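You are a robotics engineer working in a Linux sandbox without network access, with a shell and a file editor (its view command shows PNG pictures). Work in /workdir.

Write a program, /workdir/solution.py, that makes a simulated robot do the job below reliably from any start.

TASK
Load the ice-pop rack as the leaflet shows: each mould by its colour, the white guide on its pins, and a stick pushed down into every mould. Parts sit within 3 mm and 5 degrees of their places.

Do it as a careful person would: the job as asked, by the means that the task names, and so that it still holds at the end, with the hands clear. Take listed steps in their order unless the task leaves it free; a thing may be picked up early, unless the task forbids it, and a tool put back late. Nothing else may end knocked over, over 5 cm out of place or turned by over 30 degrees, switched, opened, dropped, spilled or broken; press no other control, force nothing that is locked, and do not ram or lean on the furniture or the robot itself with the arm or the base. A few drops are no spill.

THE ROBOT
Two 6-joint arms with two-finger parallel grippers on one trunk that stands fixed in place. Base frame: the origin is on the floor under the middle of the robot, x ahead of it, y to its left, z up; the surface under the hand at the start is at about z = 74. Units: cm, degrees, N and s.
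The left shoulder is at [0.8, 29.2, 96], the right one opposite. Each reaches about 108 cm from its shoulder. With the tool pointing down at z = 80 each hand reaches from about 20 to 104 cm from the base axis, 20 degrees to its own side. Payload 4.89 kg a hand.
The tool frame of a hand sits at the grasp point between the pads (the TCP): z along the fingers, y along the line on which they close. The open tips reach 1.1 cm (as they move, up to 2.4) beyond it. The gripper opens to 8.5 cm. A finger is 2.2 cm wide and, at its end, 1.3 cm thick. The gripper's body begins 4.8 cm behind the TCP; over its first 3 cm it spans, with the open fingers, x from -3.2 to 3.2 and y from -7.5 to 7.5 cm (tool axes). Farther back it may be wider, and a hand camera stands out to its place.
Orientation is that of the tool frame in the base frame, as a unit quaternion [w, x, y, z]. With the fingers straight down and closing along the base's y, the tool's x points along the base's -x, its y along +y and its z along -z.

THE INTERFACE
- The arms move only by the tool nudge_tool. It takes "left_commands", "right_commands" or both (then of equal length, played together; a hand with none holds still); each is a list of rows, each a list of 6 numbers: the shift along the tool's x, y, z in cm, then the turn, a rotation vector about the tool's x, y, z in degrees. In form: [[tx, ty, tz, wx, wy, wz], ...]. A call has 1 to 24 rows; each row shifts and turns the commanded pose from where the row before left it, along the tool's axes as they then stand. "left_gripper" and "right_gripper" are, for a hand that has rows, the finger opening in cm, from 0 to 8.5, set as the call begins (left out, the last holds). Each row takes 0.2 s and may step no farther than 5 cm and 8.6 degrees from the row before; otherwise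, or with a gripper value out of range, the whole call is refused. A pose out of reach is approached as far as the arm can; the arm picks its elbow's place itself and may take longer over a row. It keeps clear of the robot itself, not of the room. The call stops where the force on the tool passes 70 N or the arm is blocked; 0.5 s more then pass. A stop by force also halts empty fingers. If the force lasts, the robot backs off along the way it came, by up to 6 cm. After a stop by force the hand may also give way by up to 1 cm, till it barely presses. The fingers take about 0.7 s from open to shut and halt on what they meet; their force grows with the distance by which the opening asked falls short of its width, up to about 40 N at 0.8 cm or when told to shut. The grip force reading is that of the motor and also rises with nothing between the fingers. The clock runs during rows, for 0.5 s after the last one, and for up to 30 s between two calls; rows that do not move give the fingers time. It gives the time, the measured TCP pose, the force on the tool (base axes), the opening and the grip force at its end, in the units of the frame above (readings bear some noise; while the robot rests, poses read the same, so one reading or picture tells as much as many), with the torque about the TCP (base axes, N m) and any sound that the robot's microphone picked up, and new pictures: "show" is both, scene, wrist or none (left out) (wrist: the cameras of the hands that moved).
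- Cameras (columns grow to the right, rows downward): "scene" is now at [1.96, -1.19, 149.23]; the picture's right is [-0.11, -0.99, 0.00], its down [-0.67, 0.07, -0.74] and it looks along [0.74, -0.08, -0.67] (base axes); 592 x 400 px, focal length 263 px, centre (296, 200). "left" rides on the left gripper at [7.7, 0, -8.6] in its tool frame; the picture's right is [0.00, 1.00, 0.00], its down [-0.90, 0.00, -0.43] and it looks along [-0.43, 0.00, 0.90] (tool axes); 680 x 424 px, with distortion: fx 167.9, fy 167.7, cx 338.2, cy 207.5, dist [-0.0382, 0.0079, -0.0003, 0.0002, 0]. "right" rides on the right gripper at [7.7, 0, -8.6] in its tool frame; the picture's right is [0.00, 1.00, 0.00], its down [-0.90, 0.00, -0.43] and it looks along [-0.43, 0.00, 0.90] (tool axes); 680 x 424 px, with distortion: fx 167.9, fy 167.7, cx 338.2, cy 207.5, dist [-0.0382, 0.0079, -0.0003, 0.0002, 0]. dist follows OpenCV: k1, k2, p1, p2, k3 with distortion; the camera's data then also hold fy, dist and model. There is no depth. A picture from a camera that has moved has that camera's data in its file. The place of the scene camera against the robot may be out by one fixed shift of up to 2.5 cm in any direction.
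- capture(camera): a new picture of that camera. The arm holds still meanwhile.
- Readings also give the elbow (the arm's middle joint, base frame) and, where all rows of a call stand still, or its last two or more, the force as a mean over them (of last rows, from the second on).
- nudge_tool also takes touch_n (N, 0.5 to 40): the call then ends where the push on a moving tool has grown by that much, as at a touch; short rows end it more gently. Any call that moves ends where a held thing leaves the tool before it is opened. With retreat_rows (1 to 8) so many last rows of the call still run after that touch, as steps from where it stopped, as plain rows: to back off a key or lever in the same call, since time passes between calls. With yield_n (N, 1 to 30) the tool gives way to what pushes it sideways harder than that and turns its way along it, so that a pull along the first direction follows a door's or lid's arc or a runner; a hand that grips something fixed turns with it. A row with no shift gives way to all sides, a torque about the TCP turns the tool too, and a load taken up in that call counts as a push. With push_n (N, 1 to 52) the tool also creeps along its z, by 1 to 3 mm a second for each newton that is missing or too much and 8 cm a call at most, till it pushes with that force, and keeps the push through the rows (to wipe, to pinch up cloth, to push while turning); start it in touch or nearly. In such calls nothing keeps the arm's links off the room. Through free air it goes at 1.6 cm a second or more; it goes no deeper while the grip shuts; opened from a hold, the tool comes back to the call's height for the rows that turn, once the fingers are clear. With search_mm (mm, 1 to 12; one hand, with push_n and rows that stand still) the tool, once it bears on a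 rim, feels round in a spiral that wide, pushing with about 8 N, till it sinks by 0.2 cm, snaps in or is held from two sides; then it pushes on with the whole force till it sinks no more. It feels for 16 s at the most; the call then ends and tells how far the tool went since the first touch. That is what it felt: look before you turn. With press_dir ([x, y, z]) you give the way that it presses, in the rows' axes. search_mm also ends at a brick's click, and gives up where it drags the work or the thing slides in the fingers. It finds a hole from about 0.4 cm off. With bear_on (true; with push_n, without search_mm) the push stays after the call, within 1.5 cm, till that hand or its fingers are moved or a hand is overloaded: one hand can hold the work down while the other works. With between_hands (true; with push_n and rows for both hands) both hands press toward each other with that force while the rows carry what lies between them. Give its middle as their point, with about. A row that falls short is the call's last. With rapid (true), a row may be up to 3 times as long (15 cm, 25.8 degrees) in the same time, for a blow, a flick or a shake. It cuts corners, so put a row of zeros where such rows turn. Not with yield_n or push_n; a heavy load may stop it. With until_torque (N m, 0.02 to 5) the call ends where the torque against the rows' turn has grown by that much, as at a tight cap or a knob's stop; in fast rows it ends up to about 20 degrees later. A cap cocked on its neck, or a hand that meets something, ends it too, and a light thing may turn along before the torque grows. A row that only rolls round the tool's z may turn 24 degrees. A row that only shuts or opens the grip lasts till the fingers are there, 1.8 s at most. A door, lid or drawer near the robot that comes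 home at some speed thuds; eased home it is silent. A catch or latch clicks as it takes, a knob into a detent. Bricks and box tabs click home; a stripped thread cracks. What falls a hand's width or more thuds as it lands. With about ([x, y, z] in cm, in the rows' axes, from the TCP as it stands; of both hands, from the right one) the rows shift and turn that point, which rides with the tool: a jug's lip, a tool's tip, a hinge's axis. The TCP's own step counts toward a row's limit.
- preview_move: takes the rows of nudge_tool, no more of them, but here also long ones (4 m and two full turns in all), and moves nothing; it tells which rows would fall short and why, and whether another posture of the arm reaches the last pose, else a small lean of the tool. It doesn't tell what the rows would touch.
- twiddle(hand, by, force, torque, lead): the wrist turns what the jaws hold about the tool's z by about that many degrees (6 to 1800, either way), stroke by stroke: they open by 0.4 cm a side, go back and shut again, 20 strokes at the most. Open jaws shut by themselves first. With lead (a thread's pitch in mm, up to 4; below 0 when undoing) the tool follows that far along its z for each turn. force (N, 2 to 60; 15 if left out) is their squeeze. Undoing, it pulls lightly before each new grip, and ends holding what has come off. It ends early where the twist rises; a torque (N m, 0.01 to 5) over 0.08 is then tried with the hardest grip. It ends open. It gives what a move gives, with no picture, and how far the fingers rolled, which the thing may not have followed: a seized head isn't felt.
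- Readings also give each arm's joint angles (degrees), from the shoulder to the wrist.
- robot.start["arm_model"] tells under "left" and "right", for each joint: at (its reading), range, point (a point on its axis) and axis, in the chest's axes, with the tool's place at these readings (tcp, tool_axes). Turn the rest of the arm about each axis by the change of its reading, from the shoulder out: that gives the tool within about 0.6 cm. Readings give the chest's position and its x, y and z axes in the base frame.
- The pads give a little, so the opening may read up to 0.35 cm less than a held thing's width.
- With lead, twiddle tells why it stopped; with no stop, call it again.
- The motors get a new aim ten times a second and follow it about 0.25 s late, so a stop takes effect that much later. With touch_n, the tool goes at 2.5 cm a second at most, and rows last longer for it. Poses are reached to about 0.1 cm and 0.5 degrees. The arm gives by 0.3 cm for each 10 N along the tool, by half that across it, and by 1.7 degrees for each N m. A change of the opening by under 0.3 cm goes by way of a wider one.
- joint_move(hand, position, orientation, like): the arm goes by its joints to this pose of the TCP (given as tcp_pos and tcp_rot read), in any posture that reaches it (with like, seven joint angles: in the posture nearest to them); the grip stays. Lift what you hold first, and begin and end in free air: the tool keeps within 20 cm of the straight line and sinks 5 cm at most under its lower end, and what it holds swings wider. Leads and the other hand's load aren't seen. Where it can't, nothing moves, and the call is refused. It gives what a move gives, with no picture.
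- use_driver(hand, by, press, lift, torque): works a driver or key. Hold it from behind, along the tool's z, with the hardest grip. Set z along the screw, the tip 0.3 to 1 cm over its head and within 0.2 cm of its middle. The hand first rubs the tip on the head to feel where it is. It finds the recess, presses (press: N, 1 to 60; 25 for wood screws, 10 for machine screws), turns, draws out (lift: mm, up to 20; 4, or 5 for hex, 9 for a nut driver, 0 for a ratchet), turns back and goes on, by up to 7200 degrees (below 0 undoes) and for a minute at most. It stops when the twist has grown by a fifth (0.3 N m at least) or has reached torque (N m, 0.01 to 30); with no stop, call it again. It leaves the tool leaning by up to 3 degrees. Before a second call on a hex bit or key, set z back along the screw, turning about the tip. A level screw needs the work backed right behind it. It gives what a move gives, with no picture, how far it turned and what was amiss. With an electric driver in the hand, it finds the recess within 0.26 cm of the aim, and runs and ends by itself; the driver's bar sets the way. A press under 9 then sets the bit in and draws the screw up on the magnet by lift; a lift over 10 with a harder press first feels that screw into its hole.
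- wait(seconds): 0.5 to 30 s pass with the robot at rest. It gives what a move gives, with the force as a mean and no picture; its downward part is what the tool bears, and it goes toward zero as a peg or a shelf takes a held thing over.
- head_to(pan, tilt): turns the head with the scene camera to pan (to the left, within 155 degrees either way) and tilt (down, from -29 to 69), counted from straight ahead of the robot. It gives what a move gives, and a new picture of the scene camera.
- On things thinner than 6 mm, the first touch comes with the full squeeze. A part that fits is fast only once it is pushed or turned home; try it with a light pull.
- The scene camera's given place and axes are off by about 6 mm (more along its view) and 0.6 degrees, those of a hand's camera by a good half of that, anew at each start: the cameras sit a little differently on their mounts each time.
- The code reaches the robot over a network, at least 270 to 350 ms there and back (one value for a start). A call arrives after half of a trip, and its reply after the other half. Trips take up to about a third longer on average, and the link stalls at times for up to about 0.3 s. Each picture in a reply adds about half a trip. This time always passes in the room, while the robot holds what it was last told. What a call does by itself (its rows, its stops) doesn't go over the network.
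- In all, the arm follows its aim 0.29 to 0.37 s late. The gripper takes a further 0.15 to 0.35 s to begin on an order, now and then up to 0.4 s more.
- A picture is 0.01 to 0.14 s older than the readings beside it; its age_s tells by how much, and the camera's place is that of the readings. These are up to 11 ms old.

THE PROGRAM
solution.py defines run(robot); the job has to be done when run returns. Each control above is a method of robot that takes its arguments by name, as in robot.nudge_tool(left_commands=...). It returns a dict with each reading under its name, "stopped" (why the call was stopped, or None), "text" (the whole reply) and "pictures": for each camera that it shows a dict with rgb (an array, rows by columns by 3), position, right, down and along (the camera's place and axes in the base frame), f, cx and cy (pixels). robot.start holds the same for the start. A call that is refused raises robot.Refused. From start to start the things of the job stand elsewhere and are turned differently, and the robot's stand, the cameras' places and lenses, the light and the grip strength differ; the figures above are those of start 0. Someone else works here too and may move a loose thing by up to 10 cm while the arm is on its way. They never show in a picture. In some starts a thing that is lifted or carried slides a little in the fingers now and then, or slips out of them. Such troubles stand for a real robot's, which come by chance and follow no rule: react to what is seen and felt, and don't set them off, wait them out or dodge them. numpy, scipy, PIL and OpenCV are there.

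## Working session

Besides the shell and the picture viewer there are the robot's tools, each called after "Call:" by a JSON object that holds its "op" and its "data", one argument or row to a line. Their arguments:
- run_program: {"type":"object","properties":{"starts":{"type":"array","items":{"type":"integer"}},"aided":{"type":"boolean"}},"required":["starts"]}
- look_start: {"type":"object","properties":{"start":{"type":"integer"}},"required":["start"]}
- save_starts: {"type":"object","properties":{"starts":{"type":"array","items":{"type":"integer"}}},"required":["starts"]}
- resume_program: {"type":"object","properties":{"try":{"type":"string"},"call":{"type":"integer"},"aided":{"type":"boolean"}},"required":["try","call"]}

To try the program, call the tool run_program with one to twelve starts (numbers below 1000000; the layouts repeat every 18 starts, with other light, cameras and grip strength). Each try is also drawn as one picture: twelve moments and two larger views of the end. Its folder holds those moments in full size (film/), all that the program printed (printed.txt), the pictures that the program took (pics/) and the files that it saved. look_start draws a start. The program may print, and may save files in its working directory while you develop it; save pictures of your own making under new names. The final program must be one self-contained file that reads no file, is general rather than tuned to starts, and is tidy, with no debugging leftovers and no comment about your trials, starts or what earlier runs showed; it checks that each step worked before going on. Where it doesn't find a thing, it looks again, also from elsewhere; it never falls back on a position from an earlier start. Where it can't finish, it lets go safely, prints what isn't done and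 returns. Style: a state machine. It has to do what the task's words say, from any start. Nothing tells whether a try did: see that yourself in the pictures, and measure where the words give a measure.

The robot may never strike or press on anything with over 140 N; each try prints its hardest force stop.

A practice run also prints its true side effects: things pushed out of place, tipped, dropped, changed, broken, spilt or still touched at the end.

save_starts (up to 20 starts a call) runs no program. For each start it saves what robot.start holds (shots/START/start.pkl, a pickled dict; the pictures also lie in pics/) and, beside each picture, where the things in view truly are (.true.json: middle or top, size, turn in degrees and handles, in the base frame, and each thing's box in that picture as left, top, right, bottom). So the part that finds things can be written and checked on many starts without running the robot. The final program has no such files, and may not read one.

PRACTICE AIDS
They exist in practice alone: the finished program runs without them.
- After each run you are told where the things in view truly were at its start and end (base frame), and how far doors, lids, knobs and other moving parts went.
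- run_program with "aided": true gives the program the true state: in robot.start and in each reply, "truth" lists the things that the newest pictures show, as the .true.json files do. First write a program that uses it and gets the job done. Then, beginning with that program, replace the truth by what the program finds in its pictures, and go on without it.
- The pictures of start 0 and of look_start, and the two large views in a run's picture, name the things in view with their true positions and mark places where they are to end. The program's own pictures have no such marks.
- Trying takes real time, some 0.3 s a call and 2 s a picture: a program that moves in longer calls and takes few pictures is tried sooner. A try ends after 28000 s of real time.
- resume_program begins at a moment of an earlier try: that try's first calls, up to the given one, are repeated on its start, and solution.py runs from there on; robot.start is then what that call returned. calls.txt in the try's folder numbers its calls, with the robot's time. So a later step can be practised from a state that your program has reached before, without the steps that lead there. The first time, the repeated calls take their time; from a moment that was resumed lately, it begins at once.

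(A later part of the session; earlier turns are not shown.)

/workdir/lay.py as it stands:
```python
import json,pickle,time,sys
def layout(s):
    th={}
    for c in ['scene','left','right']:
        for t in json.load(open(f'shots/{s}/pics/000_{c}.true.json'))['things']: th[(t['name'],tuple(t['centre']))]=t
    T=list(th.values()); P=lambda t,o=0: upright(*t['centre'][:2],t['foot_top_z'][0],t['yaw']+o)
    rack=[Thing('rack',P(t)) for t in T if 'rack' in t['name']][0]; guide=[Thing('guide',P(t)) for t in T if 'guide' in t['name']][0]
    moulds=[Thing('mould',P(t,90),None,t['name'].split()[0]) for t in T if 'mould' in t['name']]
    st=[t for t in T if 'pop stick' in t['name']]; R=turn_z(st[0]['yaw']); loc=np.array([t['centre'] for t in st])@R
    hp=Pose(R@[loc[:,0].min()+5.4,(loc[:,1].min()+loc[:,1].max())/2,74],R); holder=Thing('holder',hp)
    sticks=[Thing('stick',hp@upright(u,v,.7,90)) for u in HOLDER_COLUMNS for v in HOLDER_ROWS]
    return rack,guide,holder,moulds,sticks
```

```bash
cd /workdir; cat src/20_arm.py src/30_view.py src/32_edges.py
```

```text
# ------------------------------------------------------------------------ hands and arms

CAMERA_AT = np.array([7.7, 0.0, -8.6])
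FULL_OPENING = 8.5


def finger_reach(opening):
    """How far the tips stand beyond the tool's origin; they swing on links 5.7 cm long."""
    return min(2.4, math.sqrt(5.7 ** 2 - (opening / 2 - 0.5) ** 2) - 3.2)


def hand_boxes(opening, palm=4.8):
    """The gripper's fingers, links and body in the tool frame."""
    inner, tip = opening / 2, finger_reach(opening)

    def bar(a, b, width, thickness):
        a, b = np.r_[0, a], np.r_[0, b]
        along = unit(b - a)
        axes = np.array([[1, 0, 0], np.cross(along, [1, 0, 0]), along]).T
        return Box(Pose((a + b) / 2, axes), np.array([width, thickness, np.linalg.norm(b - a)]) / 2)

    boxes = [bar((0, -palm), (0, -14), 6.4, 7.5)]
    for s in (-1, 1):
        boxes += [
            bar((s * (inner + 0.67), tip), (s * (inner + 0.67), tip - 4.0), 2.2, 1.34),
            bar((s * (inner + 0.4), tip - 4.5), (s * (inner + 3.2), tip - 5.2), 2.2, 1.5),
            bar((s * (inner + 0.75), tip - 3.9), (s * 1.3, -7.7), 3.9, 1.3),
            bar((s * (4.6 + 0.5 * inner), tip - 4.4), (s * (5.7 + 0.2 * inner), -8.5), 2.8, 1.8),
        ]
    return boxes


def hand_balls(opening, cache={}):
    key = round(opening, 1)
    if key not in cache:
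        tip = finger_reach(key)
        corners = [(x, s * (key / 2 + y), tip, 0) for x in (-1.1, 1.1) for y in (0, 1.3) for s in (-1, 1)]
        camera = [(8.1, 0, -9.6, 2.8), (5.5, 0, -12.0, 2.5)]
        cache[key] = np.vstack([b.balls() for b in hand_boxes(key)] + [corners, camera])
    return cache[key]


class Arm:
    """Closed-form kinematics of one arm, with the elbow up and the wrist outward."""

    def __init__(self, hand, start):
        model = start["arm_model"][hand]
        point, axis = np.array(model["point"]), unit(np.array(model["axis"], float))
        wrist = point[5] + axis[5] * ((point[6] - point[5]) @ axis[5])
        self.mirror = np.array([1.0, -1.0 if hand == "left" else 1.0, 1.0])
        self.base = point[0] + np.array(start["chest position"])
        self.upper = np.linalg.norm(np.cross(point[3] - point[1], axis[1]))
        self.fore = np.linalg.norm(np.cross(point[4] - point[3], axis[1]))
        self.offset = abs((wrist - point[0]) @ axis[1])
        self.knuckle = abs((wrist - point[4]) @ axis[5])
        self.tool = abs((np.array(model["tcp"]) - wrist) @ axis[6])
        self.ranges = np.array(model["range"])[[0, 1, 3, 4, 5, 6]]

    def solve(self, pose, least_bend=13.0):
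        """The joint angles and balls that cover the links, or None where out of reach."""
        x, z = pose.R[:, 0] * self.mirror, pose.R[:, 2] * self.mirror
        wrist = (pose.p - self.base) * self.mirror - self.tool * z
        radius = math.hypot(wrist[0], wrist[1])
        if radius < self.offset + 5:
            return None
        swing = math.atan2(wrist[1], wrist[0]) - math.asin(self.offset / radius)
        c, s = math.cos(swing), math.sin(swing)
        out, side = np.array([c, s, 0]), np.array([-s, c, 0])
        forward, rise = -z[2], z @ out
        link = (forward * out + rise * UP) / max(math.hypot(forward, rise), 1e-6)
        end = wrist - self.knuckle * link - self.offset * side
        r, h = end @ out, end[2]
        cosine = (r * r + h * h - self.upper ** 2 - self.fore ** 2) / (2 * self.upper * self.fore)
        if not -1 < cosine < math.cos(math.radians(least_bend)):
            return None
        bend = math.acos(cosine)
        lift = math.atan2(r, h) - math.atan2(self.fore * math.sin(bend), self.upper + self.fore * cosine)
        pitch = lift + bend + math.atan2(rise, forward)
        roll = math.atan2(-np.linalg.det([link, x, z]), -link @ x)
        angles = np.degrees([swing, lift, bend, pitch, math.acos(np.clip(z @ side, -1, 1)), roll])
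        if (angles < self.ranges[:, 0] + 3).any() or (angles > self.ranges[:, 1] - 3).any():
            return None
        elbow = self.upper * (math.sin(lift) * out + math.cos(lift) * UP)
        joint = end + self.offset * side
        centres = np.array([wrist + 10 * z, wrist + 5 * z, wrist, wrist - 2 * z, wrist - 5 * link,
                            joint, joint - 2 * link, end + 9 * side, end + 4.5 * side, end, end - 1.3 * side]
                           + [end + (elbow - end) * k / 8 for k in range(1, 9)])
        radii = np.r_[np.full(11, 4.3), np.linspace(4.3, 6.3, 8)]
        return angles, np.c_[centres * self.mirror + self.base, radii]


# ------------------------------------------------------------------------------ pictures

class Camera:
    """A hand camera's lens, and the error of its mount: a shift and a turn in its own axes."""

    def __init__(self, picture):
        self.size = picture["rgb"].shape[1::-1]
        self.focal = np.array([picture["f"], picture.get("fy", picture["f"])])
        self.centre = np.array([picture["cx"], picture["cy"]]) - 0.5
        self.dist = np.array(picture.get("dist", np.zeros(5)), float)
        self.error = np.zeros(6)
        self._blind = {}

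    def pixels(self, local):
        depth = np.maximum(local[..., 2], np.hypot(local[..., 0], local[..., 1]) / 3 + 1e-6)
        x, y = local[..., 0] / depth, local[..., 1] / depth
        r, (k1, k2, p1, p2, k3) = x * x + y * y, self.dist
        gain = 1 + r * (k1 + r * (k2 + r * k3))
        bent = np.stack([x * gain + 2 * p1 * x * y + p2 * (r + 2 * x * x),
                         y * gain + 2 * p2 * x * y + p1 * (r + 2 * y * y)], -1)
        return bent * self.focal + self.centre

    def blind(self, opening, mount):
        """The pixels that the gripper or the picture's border takes."""
        key = round(opening, 1)
        if key not in self._blind:
            mask = np.zeros(self.size[::-1], np.uint8)
            for box in hand_boxes(key, palm=6.1):
                local = mount.inverse()(box.lattice(7))
                local = local[local[:, 2] > np.hypot(local[:, 0], local[:, 1]) / 3]
                if len(local):
                    cv2.fillConvexPoly(mask, cv2.convexHull(self.pixels(local).round().astype(np.int32)), 1)
            mask[[0, -1]] = mask[:, [0, -1]] = 1
            self._blind[key] = cv2.dilate(mask, np.ones((5, 5), np.uint8))
        return self._blind[key]


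class View:
    """One picture of a hand camera, with the hand's pose as it was taken."""

    def __init__(self, picture, camera, tool, opening):
        axes = np.array([picture["right"], picture["down"], picture["along"]]).T
        self.nominal = Pose(picture["position"], Rotation.from_matrix(axes).as_matrix())
        self.camera, self.tool = camera, tool
        self.rgb = np.asarray(picture["rgb"], np.uint8)
        self.blind = camera.blind(opening, tool.inverse() @ self.nominal)

    @property
    def eye(self):
        return self.nominal.varied(self.camera.error)

    def project(self, points):
        return self.camera.pixels(self.eye.inverse()(points))

    def clear(self, pixels):
        return remap(self.blind, pixels, cv2.INTER_NEAREST) == 0

    def colours(self, pixels):
        return remap(self.rgb, pixels, cv2.INTER_CUBIC).astype(np.float32)

    def sees(self, points, boxes=None):
        seen = self.clear(self.project(points))
        return seen if boxes is None else seen & ~boxes.hide(self.eye.p, points)

    def sharpness(self, points):
        """Pixels to the cm at points of a level plane, in the poorer direction."""
        way = points - self.eye.p
        return self.camera.focal[0] * np.abs(way[..., 2]) / (way ** 2).sum(-1)


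def remap(image, pixels, mode):
    grid = pixels.astype(np.float32).reshape(-1, pixels.shape[-2], 2)
    values = cv2.remap(image, grid[..., 0], grid[..., 1], mode, borderMode=cv2.BORDER_REPLICATE)
    return values.reshape(pixels.shape[:-1] + image.shape[2:])


class Grid:
    """Cells of a level plane; the first index runs along x, the second along y."""

    def __init__(self, low, high, cell):
        self.low, self.cell = np.array(low, float), cell
        self.xs, self.ys = (np.arange(a, b, cell) for a, b in zip(low, high))

    def points(self, z):
        x, y = np.meshgrid(self.xs, self.ys, indexing="ij")
        return np.stack([x, y, np.full(x.shape, z)], -1)

    def read(self, values, points):
        index = (points[..., 1::-1] - self.low[::-1]) / self.cell
        return remap(values, index, cv2.INTER_LINEAR)

# ---------------------------------------------------------------------------------- edges

ANY, COLOUR, DARK_INSIDE, WHITE_INSIDE, WHITE_LINE = range(5)


@dataclass
class Edges:
    """Points on a thing's edges, with the edge's direction, its outward side and its look.

    A point shows while the cosine of its outward side to the eye's bearing is within facing.
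    """
    points: np.ndarray
    along: np.ndarray
    outward: np.ndarray
    looks: np.ndarray
    facing: np.ndarray

    def __add__(self, other):
        return Edges(*(np.concatenate(pair) for pair in zip(vars(self).values(), vars(other).values())))

    def at(self, pose):
        return replace(self, points=pose(self.points), along=self.along @ pose.R.T, outward=self.outward @ pose.R.T)

    def only(self, least, most):
        """These edges as part of an outline, which depends on where it is seen from."""
        return replace(self, facing=np.tile([least, most], (len(self.points), 1)))


def level_edges(points, outward, centres, z, look):
    points = np.array([[x + a, y + b, z] for x, y in centres for a, b in points])
    outward = unit(np.tile(np.c_[outward, np.zeros(len(outward))], (len(centres), 1)))
    return Edges(points, np.cross(outward, UP), outward, np.full(len(points), look), None).only(-2, 2)


def oblong(size, z, look, counts, centres=((0, 0),), span=0.8):
    """The straight sides of rectangles; counts are the points on a long and on a short side."""
    points, outward = [], []
    for axis, side in itertools.product((0, 1), (-1, 1)):
        for t in np.linspace(-span, span, counts[axis]) if counts[axis] > 1 else [0] * counts[axis]:
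            points.append(np.roll([t, side], axis) * np.array(size[:2]) / 2)
            outward.append(np.roll([0, side], axis))
    return level_edges(points, outward, centres, z, look)


def oval(size, z, look, count, centres=((0, 0),), power=2):
    """Ellipses or, with a higher power, their squarer kin; the points are evenly spread."""
    angles, half = np.linspace(0, 2 * np.pi, 400), np.array(size[:2]) / 2
    circle = np.c_[np.cos(angles), np.sin(angles)]
    curve = circle / (np.abs(circle) ** power).sum(1, keepdims=True) ** (1 / power)
    way = np.r_[0, np.linalg.norm(np.diff(curve * half, axis=0), axis=1).cumsum()]
    curve = curve[np.searchsorted(way, np.arange(count) * way[-1] / count)]
    return level_edges(curve * half, np.sign(curve) * np.abs(curve) ** (power - 1) / half, centres, z, look)


def block_outline(size, look):
    """The outline of a block, as seen from above."""
    return (oblong(size, size[2], look, (22, 14), span=0.92).only(-1, -0.02)
            + oblong(size, 0, look, (22, 14), span=0.92).only(0.02, 1))


def mould_outline(foot=(4.35, 1.85), neck=(5.0, 2.2), height=9.1, sides=24):
    """The outline of a mould's tapering body, as seen from above."""
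    angles = np.arange(sides) * 2 * np.pi / sides
    outward = np.c_[np.cos(angles), np.sin(angles)]

    def section(size):
        pull = outward * size
        return np.array(size) / 2 * np.cbrt(pull) / (np.abs(pull) ** (4 / 3)).sum(1, keepdims=True) ** 0.25

    low, high = section(foot), section(neck)
    edges = oval((4.15, 1.7), 0, COLOUR, 60, power=4).only(0.3, 1)
    for share in np.linspace(0.08, 0.8, 7):
        ring = level_edges(low + share * (high - low), outward, [(0, 0)], share * height, COLOUR)
        ring.along = unit(np.c_[high - low, np.full(sides, height)])
        edges += ring.only(-math.sin(np.pi / sides), math.sin(np.pi / sides))
    return edges


MOUNT_SPREAD = (0.25, 0.25, 0.45, 0.4, 0.4, 0.4)
PLACES = tuple(itertools.product(COLUMNS, ROWS))
LABELS = tuple(itertools.product(COLUMNS, (-LABEL_Y, LABEL_Y)))
TOP = {"rack": 5.97, "mould": 9.5, "guide": 0.4, "holder": 2.5, "tray": 2.5}
BLOCKS = ("holder", "tray")
SOCKET = (1.55, 0.75)
RIM = oval((5.07, 2.27), TOP["mould"], WHITE_LINE, 32, power=4)
EDGES = {
    "rack": (oblong((2.42, 5.07), TOP["rack"], ANY, (2, 4), PLACES, 0.6)
             + oblong((4.4, 1.58), TOP["rack"], COLOUR, (4, 1), LABELS, 0.7)
             + oblong(SIZE["rack"], TOP["rack"], ANY, (0, 10), span=0.9)),
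    "mould": RIM + oblong(SOCKET, TOP["mould"] - 0.1, DARK_INSIDE, (3, 2), span=0.5),
    "guide": (oblong(SIZE["guide"], TOP["guide"], WHITE_INSIDE, (24, 14), span=0.92)
              + oblong((0.64, 1.45), TOP["guide"], DARK_INSIDE, (1, 2), PLACES, 0.4)),
    "holder": block_outline(SIZE["holder"], DARK_INSIDE),
    "tray": block_outline(SIZE["tray"], COLOUR),
}
HELD_EDGES = {"mould": EDGES["mould"] + mould_outline(), "guide": EDGES["guide"]}


@dataclass
class Sighting:
    """Where a view shows points of a thing's edges, as lines through pixels."""
    view: View
    points: np.ndarray
    pixels: np.ndarray
    normals: np.ndarray
    sought: int

    def linearise(self, pose):
        """The misses in pixels, and their slopes by the thing's pose and by the camera's."""
        relative = self.view.eye.inverse() @ pose
        local = relative(self.points)
        probes = self.view.camera.pixels(local + 0.01 * np.eye(4, 3, -1)[:, None])
        misses = ((probes - self.pixels) * self.normals).sum(2)
        by_local = (misses[1:] - misses[0]).T / 0.01
        by_point = by_local @ relative.R
        return (misses[0], np.c_[by_point, np.radians(np.cross(self.points, by_point))],
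                -np.c_[by_local, np.radians(np.cross(local, by_local))])


def edge_responses(profiles):
    """For colour profiles across edges, with four samples to a pixel: how much each look fits."""
    slope = 4 * ndimage.gaussian_filter1d(profiles, 2.5, axis=1, order=1)
    whiteness = profiles[..., 1:].min(2)
    return np.stack([
        np.linalg.norm(slope, axis=2),
        np.linalg.norm(slope - slope.mean(2, keepdims=True), axis=2),
        slope.sum(2) / 1.7,
        -6 * ndimage.gaussian_filter1d(whiteness, 2.5, axis=1, order=1),
        -40 * ndimage.gaussian_filter1d(whiteness, 3.5, axis=1, order=2),
    ])


def sight(view, edges, pose, reach, boxes=None):
    """Seek each edge that should be in view, up to reach (cm) from where the pose has it."""
    placed = edges.at(pose)
    pixels = view.project(placed.points)
    along = unit(view.project(placed.points + 0.01 * placed.along) - pixels)
    normals = along[:, ::-1] * [-1, 1]
    scale = ((view.project(placed.points + 0.01 * placed.outward) - pixels) * normals).sum(1) / 0.01
    normals *= np.where(scale < 0, -1, 1)[:, None]
    limits = np.clip(reach * np.abs(scale), 1.2, 12)
    offsets = np.arange(-4 * math.ceil(limits.max() + 2), 4 * math.ceil(limits.max() + 2) + 1) / 4
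    lines = pixels[:, None] + offsets[:, None] * normals[:, None]
    profiles = sum(view.colours(lines + side * along[:, None]) for side in (-0.8, 0, 0.8)) / 3
    index = np.arange(len(pixels))
    response = edge_responses(profiles)[edges.looks, index]
    before, here, after = response[:, :-2], response[:, 1:-1], response[:, 2:]
    nearness = np.abs(offsets[1:-1]) / limits[:, None]
    peaks = (here >= before) & (here > after) & (nearness <= 1) & view.clear(lines)[:, 1:-1]
    merit = np.where(peaks, here * (1 - 0.4 * nearness ** 2), 0)
    best = merit.argmax(1)
    a, b, c = before[index, best], here[index, best], after[index, best]
    found = offsets[best + 1] + (a - c) / np.minimum(a - 2 * b + c, -1e-6) / 8
    facing = (unit((pose.inverse()(view.eye.p) - edges.points) * [1, 1, 0]) * edges.outward).sum(1)
    sought = (view.sees(placed.points, boxes) & (np.abs(scale) > 2.0)
              & (facing >= edges.facing[:, 0]) & (facing <= edges.facing[:, 1]))
    good = sought & (merit[index, best] > 5)
    return Sighting(view, edges.points[good], (pixels + found[:, None] * normals)[good], normals[good], sought.sum())


@dataclass
class Fit:
    """A pose to be fitted to edges. It may leave its start by about spread, about the pivot."""
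    edges: Edges
    start: Pose
    spread: tuple
    boxes: Boxes = None
    pivot: np.ndarray = field(default_factory=lambda: np.zeros(3))
    change: np.ndarray = field(default_factory=lambda: np.zeros(6))
    sought: int = 0
    support: float = 0.0

    @property
    def pose(self):
        return self.start.varied(self.change, self.pivot)

    def slopes(self, by_pose):
        return np.c_[by_pose[:, :3], by_pose[:, 3:] - np.radians(np.cross(self.pivot, by_pose[:, :3]))]


def adjust(fits, views, reach, cameras=()):
    """Fit poses, and the mounts of the given cameras, to the edges that the views show."""
    unknowns = [fit.change for fit in fits] + [camera.error for camera in cameras]
    spread = np.concatenate([fit.spread for fit in fits] + [MOUNT_SPREAD] * len(cameras))
    stiffness = 1 / np.maximum(spread, 1e-4) ** 2
    for width in np.geomspace(reach, 0.12, 5):
        sightings = [(k, sight(view, fit.edges, fit.pose, width, fit.boxes))
                     for k, fit in enumerate(fits) for view in views]
        for _ in range(3):
            matrix, pull = np.diag(stiffness), stiffness * np.concatenate(unknowns)
            for k, sighting in sightings:
                misses, by_pose, by_camera = sighting.linearise(fits[k].pose)
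                slopes, index = fits[k].slopes(by_pose), 6 * k + np.arange(6)
                if sighting.view.camera in cameras:
                    slopes = np.c_[slopes, by_camera]
                    index = np.r_[index, 6 * (len(fits) + cameras.index(sighting.view.camera)) + np.arange(6)]
                weighted = slopes.T * 2 / (1 + (misses / (0.25 + 2 * width)) ** 2)
                matrix[np.ix_(index, index)] += weighted @ slopes
                pull[index] += weighted @ misses
            for unknown, step in zip(unknowns, np.linalg.solve(matrix, pull).reshape(-1, 6)):
                unknown -= step
    for k, fit in enumerate(fits):
        own = [sighting for index, sighting in sightings if index == k]
        fit.sought = sum(sighting.sought for sighting in own)
        fit.support = sum((np.abs(s.linearise(fit.pose)[0]) < 0.9).sum() for s in own) / max(fit.sought, 1)


# ------------------------------------------------------------------------- finding things

def hsv(colours):
    """Hue in degrees from -180 to 180, saturation and value."""
    values = cv2.cvtColor(np.float32(colours).reshape(-1, 1, 3) / 255, cv2.COLOR_RGB2HSV).reshape(colours.shape)
    return wrap(values[..., 0]), values[..., 1], values[..., 2]


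def tint(kind, image):
    """A measure that is greater by 1 or more inside the top of such a thing than round it."""
    if kind == "mould":
        return -np.log(image.sum(2) + 40) / 0.35
    hue, saturation, value = hsv(image)
    if kind == "holder":
        return 1.0 * ((hue > 6) & (hue < 28) & (saturation > 0.45) & (value < 0.75))
    if kind == "tray":
        return 1.0 * ((hue < -120) & (saturation > 0.25))
    return 2.5 * ((saturation < 0.25) & (value > 0.4))


def edge_field(image):
    """The image's edges as doubled directions, of length 1 at the most."""
    slope = (cv2.Sobel(image, -1, 0, 1) + 1j * cv2.Sobel(image, -1, 1, 0)) / 8
    return ndimage.gaussian_filter((slope ** 2).sum(2) / ((np.abs(slope) ** 2).sum(2) + 6.0 ** 2), 0.7)


def stencil(grid, points, values):
    """The transform of values that are spread at points round the origin, for correlating."""
    image = np.zeros((len(grid.xs), len(grid.ys)), np.complex64)
    np.add.at(image, tuple(np.round(points[:, :2] / grid.cell).astype(int).T), values)
    return np.conj(fft.fft2(image)) / len(points)


def scan(kind, views, grid, foot):
    """How well the top of that kind of thing fits the views, for each yaw and cell."""
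    points, size = grid.points(foot + TOP[kind]), np.array(SIZE[kind][:2])
    layers = []
    for view in views:
        pixels = view.project(points)
        image, clear = cv2.GaussianBlur(view.colours(pixels), (0, 0), 0.7), view.clear(pixels)
        seen = cv2.blur(clear.astype(np.float32), (round(size[1] / grid.cell),) * 2)
        layers.append((fft.fft2(np.complex64(edge_field(image) * clear)), fft.fft2(np.float32(tint(kind, image))),
                       np.float32(np.minimum(view.sharpness(points), 7)) * seen ** 2))
    if kind == "mould":
        edges, yaws = RIM, np.arange(0, 180, 15)
        rings = [oval(ring, 0, ANY, 24) for ring in ((0.9, 0.2), (3.4, 1.6))]
    else:
        edges, yaws = EDGES[kind], np.arange(0, 180, 6 if kind in BLOCKS else 3)
        rings = [oblong(ring, 0, ANY, (30, 20)) for ring in (size - 1.5, size + 4)]
    slack = np.ones((2 * round(0.5 / grid.cell) + 1,) * 2, np.uint8)
    scores = np.zeros((len(yaws),) + points.shape[:2], np.float32)
    for k, yaw in enumerate(yaws):
        placed, inner, outer = (e.at(upright(0, 0, 0, yaw)) for e in [edges] + rings)
        outline = stencil(grid, placed.points, (placed.outward @ [1, 1j, 0]) ** 2)
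        contrast = stencil(grid, inner.points, 1) - stencil(grid, outer.points, 1)
        for lines, tints, weight in layers:
            score = np.clip(fft.ifft2(tints * contrast).real, 0, 1)
            if kind not in BLOCKS:
                score *= np.maximum(fft.ifft2(lines * outline).real, 0)
            scores[k] += weight * (0.8 * cv2.dilate(score, slack) + 0.2 * score)
    return yaws, scores / (sum(layer[2] for layer in layers) + 2)


def candidates(kind, views, middle, radius, foot, count):
    """The likeliest poses of that kind of thing near a point, with their scores, best first."""
    cell = 0.2 if kind == "mould" else 1 / 3
    half = [cell * fft.next_fast_len(round(2 * (r + SIZE[kind][0] / 2) / cell)) / 2 for r in radius]
    grid = Grid(np.subtract(middle[:2], half), np.add(middle[:2], half) - cell / 2, cell)
    yaws, scores = scan(kind, views, grid, foot)
    best = scores.max(0) * (np.abs(grid.xs - middle[0]) <= radius[0])[:, None] * (np.abs(grid.ys - middle[1]) <= radius[1])
    found = []
    while len(found) < count and best.max() > 0.1:
        i, j = np.unravel_index(best.argmax(), best.shape)
        found.append((float(best[i, j]), upright(grid.xs[i], grid.ys[j], foot, yaws[scores[:, i, j].argmax()])))
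        best[np.hypot(grid.xs[:, None] - grid.xs[i], grid.ys - grid.ys[j]) < 2.4] = 0
    return found
```

```bash
cd /workdir; cat src/34_table.py src/36_world.py src/50_rig.py
```

```text
# ----------------------------------------------------------------------------- the table

def wood_mask(colours, chosen):
    """Which of the chosen colours are the table's wood."""
    hue, saturation, value = hsv(colours)
    wood = (chosen & (hue > 26) & (hue < np.where(value > 0.97, 62, 50)) & (saturation > 0.25) & (saturation < 0.7)
            & (value > np.where(saturation > 0.42, 0.25, 0.5)))
    return wood & (saturation > 0.7 * np.median(saturation[wood])) if wood.any() else wood


class Table:
    """A map of the table's top: its edges, the wall at its right and the things of other jobs."""

    def __init__(self, views, things):
        self.grid = grid = Grid((36, -90), (130, 64), 0.5)
        points = grid.points(TABLE_Z)
        known = Boxes([Box(b.pose, b.half + 0.5) for thing in things for b in thing.boxes()])
        pictured, seen, wood = np.zeros((3,) + points.shape[:2], int)
        for view in views:
            pixels = view.project(points)
            clear = view.clear(pixels) & (view.sharpness(points) > 1.0)
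            pictured += clear
            clear[clear] = ~known.hide(view.eye.p, points[clear])
            seen += clear
            wood += wood_mask(view.colours(pixels), clear)
        bare = wood > seen / 3
        top = np.zeros(bare.shape, np.uint8)
        wide = np.argwhere(ndimage.binary_opening(bare, np.ones((7, 7))))
        cv2.fillConvexPoly(top, cv2.convexHull(np.int32(wide[:, ::-1])), 1)
        rows = top.sum(1) > top.sum(1).max() / 2
        self.wall = np.median(grid.ys[top[rows].argmax(1)]) - 1.2
        strange = ~bare & (top.cumsum(0) > 3) & (grid.ys > self.wall + 4) & ((seen > 0) | (pictured == 0))
        strange = ndimage.binary_opening(strange, np.ones((4, 4)))
        strange[-1] = True
        self._from_strangers = np.float32(ndimage.distance_transform_edt(~strange) * grid.cell)
        self._from_edges = np.float32(ndimage.distance_transform_edt(top) * grid.cell)

    def from_strangers(self, points):
        return self.grid.read(self._from_strangers, points)

    def from_edges(self, points):
        return self.grid.read(self._from_edges, points)

# ----------------------------------------------------------------------------- the world

WORK_MIDDLE, WORK_RADIUS = (82.0, -10.0), (34.0, 56.0)
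SURE = 0.6                # the share of a thing's edges that has to be found
LEAST_SOUGHT = 16         # a view with fewer edge points of a thing tells nothing of it


def mean_hue(views, points, boxes):
    """The hue at some points; washed-out pictures count for little."""
    total = np.zeros(3)
    for view in views:
        colours = view.colours(view.project(points))
        chroma = colours - colours.min(1, keepdims=True)
        weight = view.sees(points, boxes) * view.sharpness(points) * np.where(colours.max(1) < 250, 1, 0.05)
        total += (weight * hsv(colours)[1] ** 2) @ chroma
    return float(hsv(255 * unit(total)[None])[0][0])


class World:
    """Where the things are, kept up to date from pictures."""

    def __init__(self):
        self.rack, self.guide, self.holder, self.tray = (Thing(k) for k in ("rack", "guide", "holder", "tray"))
        self.moulds = []
        self.sticks = [Thing("stick", upright(x, y, HOLDER_FLOOR, 90), self.holder)
                       for x, y in itertools.product(HOLDER_COLUMNS, HOLDER_ROWS)]
        self.table = None
        self.columns, self.hues = {}, {}

    def things(self, without=()):
        return [thing for thing in [self.rack, self.guide, self.holder, self.tray] + self.moulds + self.sticks
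                if thing.root.local is not None and thing not in without]

    def boxes(self, without=(), extra=()):
        return Boxes([box for thing in self.things(without) for box in thing.boxes()] + list(extra))

    def fit_of(self, thing, pose, slack, extra=(), rise=0.0):
        """A fit of a thing that stands on the table or in the tray."""
        edges = EDGES["guide"].at(self.guide.local) if thing is self.guide.carrier else EDGES[thing.kind]
        riders = [other for other in [self.guide] + self.moulds + self.sticks if other.carrier is thing]
        extra = list(extra) + [box for rider in riders for box in rider.boxes(pose @ rider.local)]
        return Fit(edges, pose, (slack, slack, rise, 0, 0, 10 * slack), self.boxes([thing] + riders, extra))

    def confirm(self, thing, pose, views, extra=()):
        """The pose refined and the share of its edges that the views show, each view by itself."""
        fits = [self.fit_of(thing, pose, 2.0, extra, rise=0.4) for _ in views]
        for fit, view in zip(fits, views):
            adjust([fit], [view], 2.0 if thing.kind in BLOCKS else 0.8)
        fits = [fit for fit in fits if fit.sought >= LEAST_SOUGHT]
        if not fits:
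            return pose, 0.0
        best = max(fits, key=lambda fit: fit.support ** 2 * fit.sought)
        found = best.pose.raised(pose.p[2] - best.pose.p[2])
        return found, np.average([fit.support for fit in fits], weights=[fit.sought ** 2 for fit in fits])

    def find(self, thing, views, middle=WORK_MIDDLE, radius=WORK_RADIUS, extra=()):
        """Look for a thing round a point; True where it was found."""
        others = [other.pose.p for other in self.things([thing]) if other.kind == thing.kind]
        foot = TABLE_Z + (TRAY_FLOOR / 2 if thing.kind == "mould" else 0)
        for _, pose in candidates(thing.kind, views, middle, radius, foot, 4 + len(others)):
            if all(np.linalg.norm(pose.p - p) > 2 for p in others):
                pose, support = self.confirm(thing, pose, views, extra)
                if support > SURE and self._has_flavour(thing, pose, views):
                    thing.put(min(both_ways(pose), key=lambda way: abs(wrap(way.yaw - (thing.pose or pose).yaw))))
                    return True
        return False

    def _has_flavour(self, thing, pose, views):
        if not thing.flavour:
            return True
        hue = self._hue_of(thing, pose, views)
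        return min(self.hues, key=lambda flavour: abs(self.hues[flavour] - hue)) == thing.flavour

    def _hue_of(self, mould, pose, views):
        return mean_hue(views, pose(oval((3.6, 1.5), TOP["mould"], ANY, 16).points), self.boxes([mould]))

    def find_missing(self, views):
        """Look all over for what hasn't been found yet; True where nothing is missing."""
        for thing in (self.rack, self.guide, self.holder):
            if thing.pose is None:
                self.find(thing, views)
        if len(self.moulds) < len(PLACES):
            for _, pose in candidates("mould", views, WORK_MIDDLE, WORK_RADIUS, TABLE_Z + TRAY_FLOOR / 2, 14):
                if len(self.moulds) < len(PLACES) and all(np.linalg.norm(pose.p - m.pose.p) > 2 for m in self.moulds):
                    pose, support = self.confirm(Thing("mould"), pose, views)
                    self.moulds += [Thing("mould", pose)] if support > SURE else []
        if self.tray.pose is None:
            self.find(self.tray, views)
        return len(self.moulds) == len(PLACES) and all(t.pose is not None for t in (self.rack, self.guide, self.holder))

    def calibrate(self, views, cameras):
        """Fit the cameras' mounts and all things together; forget what that doesn't bear out."""
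        things = [thing for thing in self.things() if thing.carrier is None]
        for reach in (1.0, 0.7):
            fits = [self.fit_of(t, t.pose, 1.0, rise=0.3 * (t.kind == "mould")) for t in things]
            adjust(fits, views, reach, cameras)
            for thing, fit in zip(things, fits):
                thing.put(fit.pose)
        for thing, fit in zip(things, fits):
            thing.put(fit.pose if fit.support > 0.45 else None)
        self.moulds = [mould for mould in self.moulds if mould.pose is not None]

    def read_colours(self, views):
        """Tell the moulds' and the labels' flavours by the order of their hues."""
        hues = {mould: self._hue_of(mould, mould.pose, views) for mould in self.moulds}
        for rank, mould in enumerate(sorted(hues, key=hues.get)):
            mould.flavour = FLAVOURS_BY_HUE[rank // len(ROWS)]
        self.hues = {f: np.mean([hues[m] for m in hues if m.flavour == f]) for f in FLAVOURS_BY_HUE}
        labels = {x: self.rack.pose(oblong((3.6, 1.1), TOP["rack"], ANY, (6, 2), [(x, -LABEL_Y), (x, LABEL_Y)]).points)
                  for x in COLUMNS}
        boxes = self.boxes([self.rack])
        self.columns = dict(zip(FLAVOURS_BY_HUE, sorted(COLUMNS, key=lambda x: mean_hue(views, labels[x], boxes))))

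    def track(self, thing, view, extra=()):
        """Refit a thing, or what carries it; None where the view can't tell, else whether it is there."""
        thing = thing.root
        fit = self.fit_of(thing, thing.pose, 0.5, extra)
        adjust([fit], [view], 0.6)
        if fit.sought < LEAST_SOUGHT:
            return None
        if fit.support > SURE:
            thing.put(fit.pose)
        return fit.support > SURE

    # ---- the job

    def seats(self, thing):
        """The free places for a thing in the rack, the farthest first."""
        if thing is self.guide:
            return [self.rack.pose.raised(GUIDE_SEAT)]
        height, kin = (MOULD_SEAT, self.moulds) if thing.kind == "mould" else (STICK_SEAT, self.sticks)
        seats = [self.rack.pose @ upright(x, y, height, 90) for x, y in PLACES
                 if thing.kind == "stick" or x == self.columns[thing.flavour]]
        taken = [other.pose.p for other in kin if other.carrier is self.rack]
        free = [seat for seat in seats if all(np.linalg.norm(seat.p - p) > 2 for p in taken)]
        away = self.rack.pose.R[:, 1] * np.sign(self.rack.pose.R[0, 1])
        return sorted(free, key=lambda seat: (-round((seat.p - self.rack.pose.p) @ away), seat.p[1]))

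    def steps_left(self):
        """The leaflet's steps, each with the things that aren't in the rack yet."""
        steps = [[m for m in self.moulds if m.flavour in step] for step in LEAFLET_STEPS] + [[self.guide], self.sticks]
        steps = [[thing for thing in step if thing.carrier is not self.rack] for step in steps]
        return [step for step in steps if step]

# ----------------------------------------------------------------------------- the robot

ROWS_PER_CALL = 24


class Rig:
    """The robot, moved through poses of its tools in the base frame."""

    def __init__(self, robot):
        self.robot, self.reading = robot, robot.start
        self.aim = {hand: self.pose(hand) for hand in HANDS}

    def pose(self, hand):
        w, x, y, z = self.reading[f"{hand}_tcp_rot"]
        return Pose(self.reading[f"{hand}_tcp_pos"], Rotation.from_quat([x, y, z, w]).as_matrix())

    def opening(self, hand):
        return self.reading[f"{hand}_opening"]

    def follow(self, hand, poses, rest=0, opening=None, touch=None, look=False):
        """Play a row for each pose and then rest; True where the hand got to the last pose."""
        start = self.aim[hand]
        aims = [start] + poses + (poses[-1:] or [start]) * rest
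        steps = [a.inverse() @ b for a, b in zip(aims, aims[1:])]
        rows = [[round(float(v), 5) for v in (*s.p, *rotvec_of(s.R))] for s in steps]
        options = {f"{hand}_gripper": opening, "touch_n": touch}
        options = {name: float(value) for name, value in options.items() if value is not None}
        while rows:
            batch, rows = rows[:ROWS_PER_CALL], rows[ROWS_PER_CALL:]
            show = "wrist" if look and not rows else "none"
            self.reading = self.robot.nudge_tool(**{f"{hand}_commands": batch}, show=show, **options)
            options.pop(f"{hand}_gripper", None)
            if self.reading["stopped"]:
                break
        return self._track_aim(hand, start, aims[-1], rest)

    def _track_aim(self, hand, start, end, rest):
        """Keep the aim equal to the robot's commanded pose, which no reading gives."""
        now, stopped = self.pose(hand), self.reading["stopped"]
        slip = rotvec_of(end.R.T @ now.R)
        if stopped and "row's line" in stopped:
            way = unit(end.p - start.p)
            self.aim[hand] = start.shifted(way * ((now.p - start.p) @ way))
        elif stopped or np.linalg.norm(now.p - end.p) > 2.0 or np.linalg.norm(slip) > 5.0:
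            self.aim[hand] = now
        else:
            trust = 0.3 if rest >= 2 else 0.0
            self.aim[hand] = Pose(end.p + trust * (now.p - end.p), end.R @ turn(trust * slip))
            return True
        return False

    def move(self, hand, pose, step=4.6, **options):
        return self.follow(hand, glide(self.aim[hand], pose, step), **options)

    def sink(self, hand, stages, touch):
        """Go straight down by stages of (depth, depth per row); True where nothing was touched."""
        poses = [self.aim[hand]]
        for depth, step in stages:
            count = math.ceil(depth / step - 1e-6)
            poses += [poses[-1].raised(-depth * (k + 1) / count) for k in range(count)]
        return self.follow(hand, poses[1:], rest=1, touch=touch)

    def set_fingers(self, hand, opening):
        self.follow(hand, [], rest=4, opening=opening)

    def picture(self, hand):
        """The picture that the last move brought, else a new one."""
        if hand not in (self.reading.get("pictures") or {}):
            self.follow(hand, [], rest=2, look=True)
        return self.reading["pictures"][hand]
```

```bash
cd /workdir; cat src/40_plan.py; cat load.py tplan.py t14.py; ls dev; cat dev/collect.py
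```

```text
# ------------------------------------------------------------------------------ planning

LOOK_HEIGHT = 19.0        # the least of an empty hand that looks round
STRANGER_HEIGHT = 19.0    # assumed for whatever stands on the table and is not of this job
RELAY_COST = 4.0          # of setting a thing down on the way, to take it anew


@dataclass
class Handling:
    """How a kind of thing is held and put in; heights are of its foot above the table."""
    grip: float           # the point between the pads, above the thing's foot
    back: float           # the tool's origin behind that point
    play: float           # the open fingers' room
    sideways: float       # the cost of closing along the longer side
    carry: float
    entry: float          # where it meets the rack, the pins or the guide if it is off
    touch: float          # N


HANDLING = {
    "mould": Handling(grip=8.0, back=0.5, play=1.3, sideways=4, carry=13.4, entry=6.0, touch=4.0),
    "guide": Handling(grip=2.4, back=1.1, play=2.0, sideways=-3, carry=13.4, entry=PIN_TOP, touch=5.0),
    "stick": Handling(grip=9.5, back=1.1, play=1.4, sideways=5, carry=16.8, entry=10.6, touch=3.0),
}


@dataclass
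class Grasp:
    """A hold on a thing: tool is the tool's pose in the thing's frame, once the fingers have
    turned the thing by twist."""
    hand: str
    tool: Pose
    width: float
    opening: float
    cost: float
    twist: float = 0.0

    def on(self, pose):
        return pose @ upright(0, 0, 0, self.twist) @ self.tool


@dataclass
class Transfer:
    """A thing's way to its seat or, where final is False, to a spot on the table."""
    thing: Thing
    grasp: Grasp
    goal: Pose
    cost: float
    final: bool = True


def grasps_of(kind):
    """Every way to hold a thing with the pads flat on two of its sides."""
    size, how = HANDLE if kind == "guide" else SIZE[kind], HANDLING[kind]
    twists = (0, -7, 7) if kind == "guide" else (0,)
    for hand, yaw, tilt, twist in itertools.product(HANDS, (0, 90, 180, 270), range(-55, 56, 5), twists):
        lengthwise = yaw % 180 != 0
        width, axes = size[0] if lengthwise else size[1], tool_axes(yaw, tilt)
        cost = (tilt / 20) ** 2 + 0.03 * abs(tilt) + 0.04 * max(0, -tilt) + abs(twist) / 4
        cost += lengthwise * how.sideways - min(how.sideways, 0)
        yield Grasp(hand, Pose(how.grip * UP - how.back * axes[:, 2], axes), width, width + how.play, cost, twist)


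class Space:
    """The room as the arms have to know it."""

    def __init__(self, arms, table, boxes):
        self.arms, self.table, self.boxes = arms, table, boxes

    def gaps(self, balls):
        """The least distances of the balls from known things, the wall and strange things."""
        centres, radii = balls[:, :3], balls[:, 3]
        heights = centres[:, 2] - radii - TABLE_Z
        low = heights < STRANGER_HEIGHT + 3
        known = wall = strange = np.inf
        if low.any():
            known = min((self.boxes.distance(centres[low]) - radii[low]).min(), heights.min())
        if self.table:
            wall = (centres[:, 1] - radii).min() - self.table.wall
        if self.table and low.any():
            beside = self.table.from_strangers(centres[low]) - radii[low]
            strange = np.maximum(beside, heights[low] - STRANGER_HEIGHT).min()
        return known, wall, strange

    def check(self, hand, pose, opening, least=0.1):
        """The cost of a hand's pose and its joint angles; the cost is infinite where it can't be."""
        solution = self.arms[hand].solve(pose)
        if solution is None:
            return np.inf, None
        angles, links = solution
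        balls = hand_balls(opening)
        known, wall, strange = self.gaps(np.c_[pose(balls[:, :3]), balls[:, 3]])
        arm_known, arm_wall, arm_strange = self.gaps(links)
        known, wall, strange = min(known, arm_known - 0.3), min(wall, arm_wall), min(strange, arm_strange)
        if known < least or wall < 0.5:
            return np.inf, angles
        cost = 3 * max(0, 0.7 - known) + 2 * max(0, 2.0 - wall) + 2 * max(0, 1.5 - strange)
        return cost + max(0, 26 - angles[2]) / 5 + max(0, abs(angles[5]) - 150) / 20, angles

    def visit_cost(self, grasp, tool, rise):
        """The cost of coming straight down by rise to the tool's pose."""
        if self.arms[grasp.hand].solve(tool.raised(rise)) is None:
            return np.inf
        cost, low = self.check(grasp.hand, tool, grasp.opening)
        if not np.isfinite(cost):
            return cost
        extra, high = self.check(grasp.hand, tool.raised(rise), grasp.opening)
        return np.inf if abs(high[5] - low[5]) > 90 else cost + extra / 2

    def picks(self, kind, pose, limit=np.inf):
        """The grasps that can take a thing from its pose, with their costs, the cheapest first."""
        rise = TABLE_Z + HANDLING[kind].carry - pose.p[2]
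        picks = [(g.cost + self.visit_cost(g, g.on(pose), rise), g) for g in grasps_of(kind) if g.cost < limit]
        return sorted((pick for pick in picks if pick[0] < limit), key=lambda pick: pick[0])

    def best_transfer(self, thing, picks, goals, limit=np.inf):
        """The cheapest of the picks that can also set the thing down at a goal, best the first."""
        best = None
        for (cost, grasp), (rank, goal) in itertools.product(picks, enumerate(goals)):
            rise = TABLE_Z + HANDLING[thing.kind].carry - goal.p[2]
            for way in both_ways(goal) if cost + 1.5 * rank < limit else ():
                total = cost + 1.5 * rank + abs(wrap((way @ grasp.tool).yaw)) / 180
                total += self.visit_cost(grasp, way @ grasp.tool, rise)
                if total < limit:
                    best, limit = Transfer(thing, grasp, way, total), total
        return best

    def free_spots(self, kind, near, count):
        """Places on the bare table with room for a thing, well apart, the nearest first."""
        points = Grid((50, -60), (106, 40), 2.0).points(TABLE_Z).reshape(-1, 3)
        spots, yaw = [], 0 if kind == "mould" else 90
        outline = oblong(SIZE[kind], 1, ANY, (9, 5), span=1).at(upright(0, 0, 0, yaw)).points
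        for point in points[np.argsort(np.linalg.norm(points - near, axis=1))]:
            rim = np.vstack([outline + point, point + UP])
            if (len(spots) < count and all(np.linalg.norm(point - spot.p) > 5 for spot in spots)
                    and self.table.from_edges(rim).min() > 2.5 and self.table.from_strangers(rim).min() > 3
                    and self.boxes.distance(rim).min() > 2.0):
                spots.append(upright(*point, yaw))
        return spots

    def best_relay(self, thing, picks, later, goals, limit):
        """The first leg of the cheapest way over a spot on the table; later is the space of the second."""
        best = None
        for spot in self.free_spots(thing.kind, np.array([75, -10, TABLE_Z]), 24):
            first = self.best_transfer(thing, picks, [spot], limit - RELAY_COST)
            left = limit - RELAY_COST - first.cost if first else 0
            second = later.best_transfer(thing, later.picks(thing.kind, spot, left), goals, left)
            if second:
                limit = first.cost + second.cost + RELAY_COST
                best = replace(first, cost=limit, final=False)
        return best

    def vantage(self, target, hands=HANDS, yaw=0, distance=22):
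        """The hand and pose from which a hand camera sees the target best, or None."""
        best, lowest = None, np.inf
        for hand, swing, tilt, slant, extra in itertools.product(
                hands, (0, -20, 20, -40, 40), (0, 15, 30, 45), (5, -10, 22), (0, 6, 14)):
            cost = abs(swing) / 15 + tilt / 15 + abs(slant - 5) / 15 + extra / 4
            axes = tool_axes(yaw + swing, tilt)
            pose = Pose(target - axes @ (CAMERA_AT + (distance + extra) * turn([0, -slant, 0])[:, 2]), axes)
            if cost < lowest and pose.p[2] > TABLE_Z + LOOK_HEIGHT:
                cost += self.check(hand, pose, FULL_OPENING, least=1.5)[0]
                if cost < lowest:
                    best, lowest = (hand, pose), cost
        return best

    def route(self, hand, start, end, balls):
        """Poses that lead the hand, with its balls, from start to end through free air, or None."""
        base = self.arms[hand].base
        routes = [[start, end]]
        for inward, lift in ((0, 4), (8, 0), (0, 8), (8, 5), (18, 3), (28, 8)):
            shift = [lift * UP + inward * unit((base - p.p) * [1, 1, 0]) for p in (start, end)]
            away = np.array([0, inward / 2 if hand == "right" else 0, 0])
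            routes.append([start, start.shifted(shift[0] + away), end.shifted(shift[1] + away), end])
        best, lowest = None, np.inf
        for rank, corners in enumerate(routes):
            for rounds in (0, -1, 1):
                poses = []
                for k, (a, b) in enumerate(zip(corners, corners[1:])):
                    poses += glide(a, b, rounds=rounds if k == len(corners) // 2 - 1 else 0)
                cost = rank + self._route_cost(hand, [start] + poses, balls)
                if cost < lowest:
                    best, lowest = poses, cost
                if np.isfinite(cost):
                    break
            if lowest <= rank + 1:
                break
        return best

    def _route_cost(self, hand, poses, balls):
        poses = poses[:1] + [p for a, b in zip(poses, poses[1:]) for p in (between(a, b, 0.5), b)]
        solutions = [self.arms[hand].solve(p, least_bend=9) for p in poses]
        if any(s is None for s in solutions[1:]):
            return np.inf
        if np.abs(np.diff([s[0][5] for s in solutions if s is not None])).max(initial=0) > 90:
            return np.inf
        gaps = np.array([self.gaps(np.vstack([np.c_[p(balls[:, :3]), balls[:, 3]], s[1]]))
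                         for p, s in zip(poses, solutions) if s is not None])
        allowed = np.minimum(np.minimum(gaps[0], gaps[-1]) - 0.2, (0.9, 1.5, 1.5))
        short = np.maximum(allowed - gaps.min(0), 0)
        return np.inf if short[:2].any() else 3 * short[2]


def between(start, end, share, rounds=0):
    """A pose on the way. The turn is split into one about the vertical and the rest, so that
    an upright load stays upright."""
    swing = wrap(end.yaw - start.yaw) + 360 * rounds
    rest = rotvec_of((turn_z(swing) @ start.R).T @ end.R)
    return Pose(start.p + share * (end.p - start.p), turn_z(share * swing) @ start.R @ turn(share * rest))


def glide(start, end, step=4.6, rounds=0):
    """Poses, one for each row, from start to end with a soft start and stop."""
    angle = 100 * np.linalg.norm(rotvec_of(start.R.T @ between(start, end, 0.01, rounds).R))
    work = max(np.linalg.norm(end.p - start.p) / step, angle / 7.4)
    weights = np.ones(math.ceil(work + 1) if work > 0.5 else 1)
    weights[[0, -1]] = 0.5
    return [between(start, end, share, rounds) for share in np.cumsum(weights) / weights.sum()]


class Planner:
    """Chooses what to move next, and how."""

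    def __init__(self, world, arms):
        self.world, self.arms = world, arms

    def space(self, without=(), extra=()):
        return Space(self.arms, self.world.table, self.world.boxes(without, extra))

    def next_transfer(self, things):
        """The best way on for one of the things, or None."""
        best = None
        for thing in things:
            space, limit = self.space([thing]), best.cost if best else np.inf
            best = space.best_transfer(thing, space.picks(thing.kind, thing.pose, limit),
                                       self.world.seats(thing), limit) or best
            if best and best.cost < 1:
                break
        for thing in things:
            if thing.kind != "stick" and (best is None or best.cost > RELAY_COST + 2):
                space = self.space([thing])
                best = space.best_relay(thing, space.picks(thing.kind, thing.pose), space,
                                        self.world.seats(thing), best.cost if best else np.inf) or best
        return best

    def early_transfer(self):
        """Where the loaded rack would bar the arm from the guide, a move of it to a better spot."""
        world, guide = self.world, self.world.guide
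        loaded = [block(world.rack.pose @ upright(x, y, MOULD_SEAT, 90), SIZE["mould"]) for x, y in PLACES]
        later, now = self.space([guide] + world.moulds, loaded), self.space([guide])
        if later.picks("guide", guide.pose):
            return None
        return now.best_relay(guide, now.picks("guide", guide.pose), later, world.seats(guide), np.inf)
import glob,pickle,json,time,sys
for _f in sorted(glob.glob('/workdir/src/*.py')): exec(compile(open(_f).read(),_f,'exec'))
exec(open('/workdir/lay.py').read())
from PIL import Image
np.set_printoptions(precision=2,suppress=True,linewidth=170)
def tool_of(r,h):
    w,x,y,z=r[h+'_tcp_rot']; return Pose(r[h+'_tcp_pos'],Rotation.from_quat([x,y,z,w]).as_matrix())
def load_views(path):
    cams={}; out=[]
    for i,r in enumerate(pickle.load(open(path,'rb'))):
        for h,p in (r.get('pictures') or {}).items():
            if h=='scene': continue
            cams.setdefault(h,Camera(p)); v=View(p,cams[h],tool_of(r,h),r[h+'_opening']); v.tag=r.get('tag','start'); v.hand=h; v.i=i; v.truth=r.get('truth'); out.append(v)
    return out,cams
def sheet(ims,cols,out='/tmp/a.png',scale=1):
    ims=[np.clip(i,0,255).astype(np.uint8) for i in ims]; ims=[np.dstack([i]*3) if i.ndim==2 else i for i in ims]
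    ims=[cv2.resize(i,None,fx=scale,fy=scale,interpolation=cv2.INTER_CUBIC if scale>1 else cv2.INTER_AREA) for i in ims]
    h=max(i.shape[0] for i in ims); w=max(i.shape[1] for i in ims); W=np.zeros((h*((len(ims)+cols-1)//cols),w*cols,3),np.uint8)
    for k,i in enumerate(ims): W[k//cols*h:k//cols*h+i.shape[0],k%cols*w:k%cols*w+i.shape[1]]=i
    Image.fromarray(W).save(out)
exec(open('load.py').read())
d=pickle.load(open('shots/16/start.pkl','rb')); arms={h:Arm(h,d) for h in HANDS}
def desc(t): 
    g=t.grasp; tl=t.goal@g.tool
    return f"{t.thing.name[0]}:{g.hand[0]}{'L' if g.width in(5.2,4.0,1.0) else 'F'}{np.degrees(np.arcsin(-g.tool.R[2,0])):.0f}/{tl.yaw:.0f}={t.cost:.1f}"+('' if t.final else f'>>{t.goal.p[:2]}')
for s in map(int,sys.argv[1:]):
    av,cams=load_views(glob.glob(f'runs/00[67]_start{s}/log.pkl')[0]); vs=[v for v in av if v.tag!='start']
    w=World(); w.find_missing(vs[:4]); w.calibrate(vs,list(cams.values())); w.find_missing(vs); w.read_colours(vs); w.table=Table(vs,w.things())
    P=Planner(w,arms); t0=time.time(); out=[]; t=P.early_transfer(); at={'left':Pose((40,45,108),tool_axes(0,0)),'right':Pose((36,-30,108),tool_axes(0,0))}
    while w.steps_left():
        t=t or P.next_transfer(w.steps_left()[0])
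        if t is None: out.append('NONE '+w.steps_left()[0][0].name); break
        g=t.grasp; c=TABLE_Z+HANDLING[t.thing.kind].carry; a=g.on(t.thing.pose).raised(c-t.thing.pose.p[2]); b=(t.goal@g.tool).raised(c-t.goal.p[2])
        r1=P.space().route(g.hand,at[g.hand],a,hand_balls(g.opening)); load=np.vstack([x.balls() for x in t.thing.boxes(g.tool.inverse())])
        r2=P.space([t.thing]).route(g.hand,a,b,np.vstack([hand_balls(g.width),load])); at[g.hand]=b
        out.append(desc(t)+f'[{len(r1) if r1 else None},{len(r2) if r2 else None}]'); t.thing.put(t.goal,w.rack if t.final else None); t=None
    print(s,' '.join(out),round(time.time()-t0,1))
exec(open('load.py').read())
LOG=[]
_c=World.confirm
def cf(self,t,*a):
    r=_c(self,t,*a); LOG.append(t.kind[0]+str(int(r[1]*100))); return r
World.confirm=cf
for s in map(int,sys.argv[1:]):
    av,cams=load_views(glob.glob(f'runs/00[67]_start{s}/log.pkl')[0]); rack,guide,holder,moulds,sticks=layout(s)
    w=World(); t0=time.time(); ok=w.find_missing([v for v in av if v.tag=='over']); t1=time.time(); n=len(w.moulds)
    vs=[v for v in av if v.tag!='start']; w.calibrate(vs,list(cams.values())); ok2=w.find_missing(vs); w.read_colours(vs); w.table=Table(vs,w.things())
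    e=[(np.linalg.norm(m.pose.p-t.pose.p),m.flavour==t.flavour) for m in w.moulds for t in [min(moulds,key=lambda t:np.linalg.norm(m.pose.p-t.pose.p))]]
    print(s,ok,n,ok2,round(max(x[0] for x in e),2),all(x[1] for x in e),np.array(list(w.hues.values())),[round(w.rack.pose([c,0,0])[1]) for c in w.columns.values()],w.tray.pose is not None,round(t1-t0,1),round(time.time()-t1,1), LOG); LOG.clear()

    for m in w.moulds:
        t=min(moulds,key=lambda t:np.linalg.norm(m.pose.p-t.pose.p))
        if np.linalg.norm(m.pose.p-t.pose.p)>.2: print('   ',m.flavour,m.pose.p,m.pose.p-t.pose.p,wrap(m.pose.yaw-t.pose.yaw,180))
collect.py

import pickle
class W:
    table=None; table_z=74
    def things(s): return []
def run(robot):
    rig=Rig(robot); arms={h:Arm(h,robot.start) for h in HANDS}; sp=Space(W(),arms); log=[]
    def go(h,p,look=True,tag=''):
        r=sp.route(h,rig.aim[h],p,8.5)
        if r is None: print('no route',h,p.p); return
        ok=rig.follow(h,r,rest=2 if look else 0,look=look)
        if not ok: print('short',h,p.p,rig.pose(h).p,rig.reading['stopped'])
        if look: rig.reading['tag']=tag; log.append(rig.reading)
    P=lambda x,y,z: Pose((x,y,z),tool_axes(0,0))
    T={}
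    for t in robot.start['truth']: T.setdefault(t['name'].split()[-1],[]).append(t['centre'])
    go('right',P(42,-30,108),False)
    go('left',P(64,20,104),tag='over'); go('left',P(86,20,104),tag='over'); go('left',P(45,45,110),False)
    go('right',P(64,-20,104),tag='over'); go('right',P(86,-20,104),tag='over')
    for r in log:
        for t in r['truth']: T.setdefault(t['name'].split()[-1],[]).append(t['centre'])
    c=np.array(T['rack'][0])
    for yaw in (70,0,-70):
        v=sp.vantage(c,['right'],yaw,23)
        if v: go(*v,tag='rack')
    c=np.array(T['guide'][0]); v=sp.vantage(c,['right'],0,28)
    if v: go(*v,tag='guide')
    go('right',P(42,-30,108),False)
    c=np.mean(np.unique(T['mould'],axis=0),0); c[2]=83.5
    for yaw in (70,0,-70):
        v=sp.vantage(c,['left'],yaw,21)
        if v: go(*v,tag='moulds')
    print(rig.reading['time'],len(log))
    pickle.dump([robot.start]+log,open('log.pkl','wb'))
```

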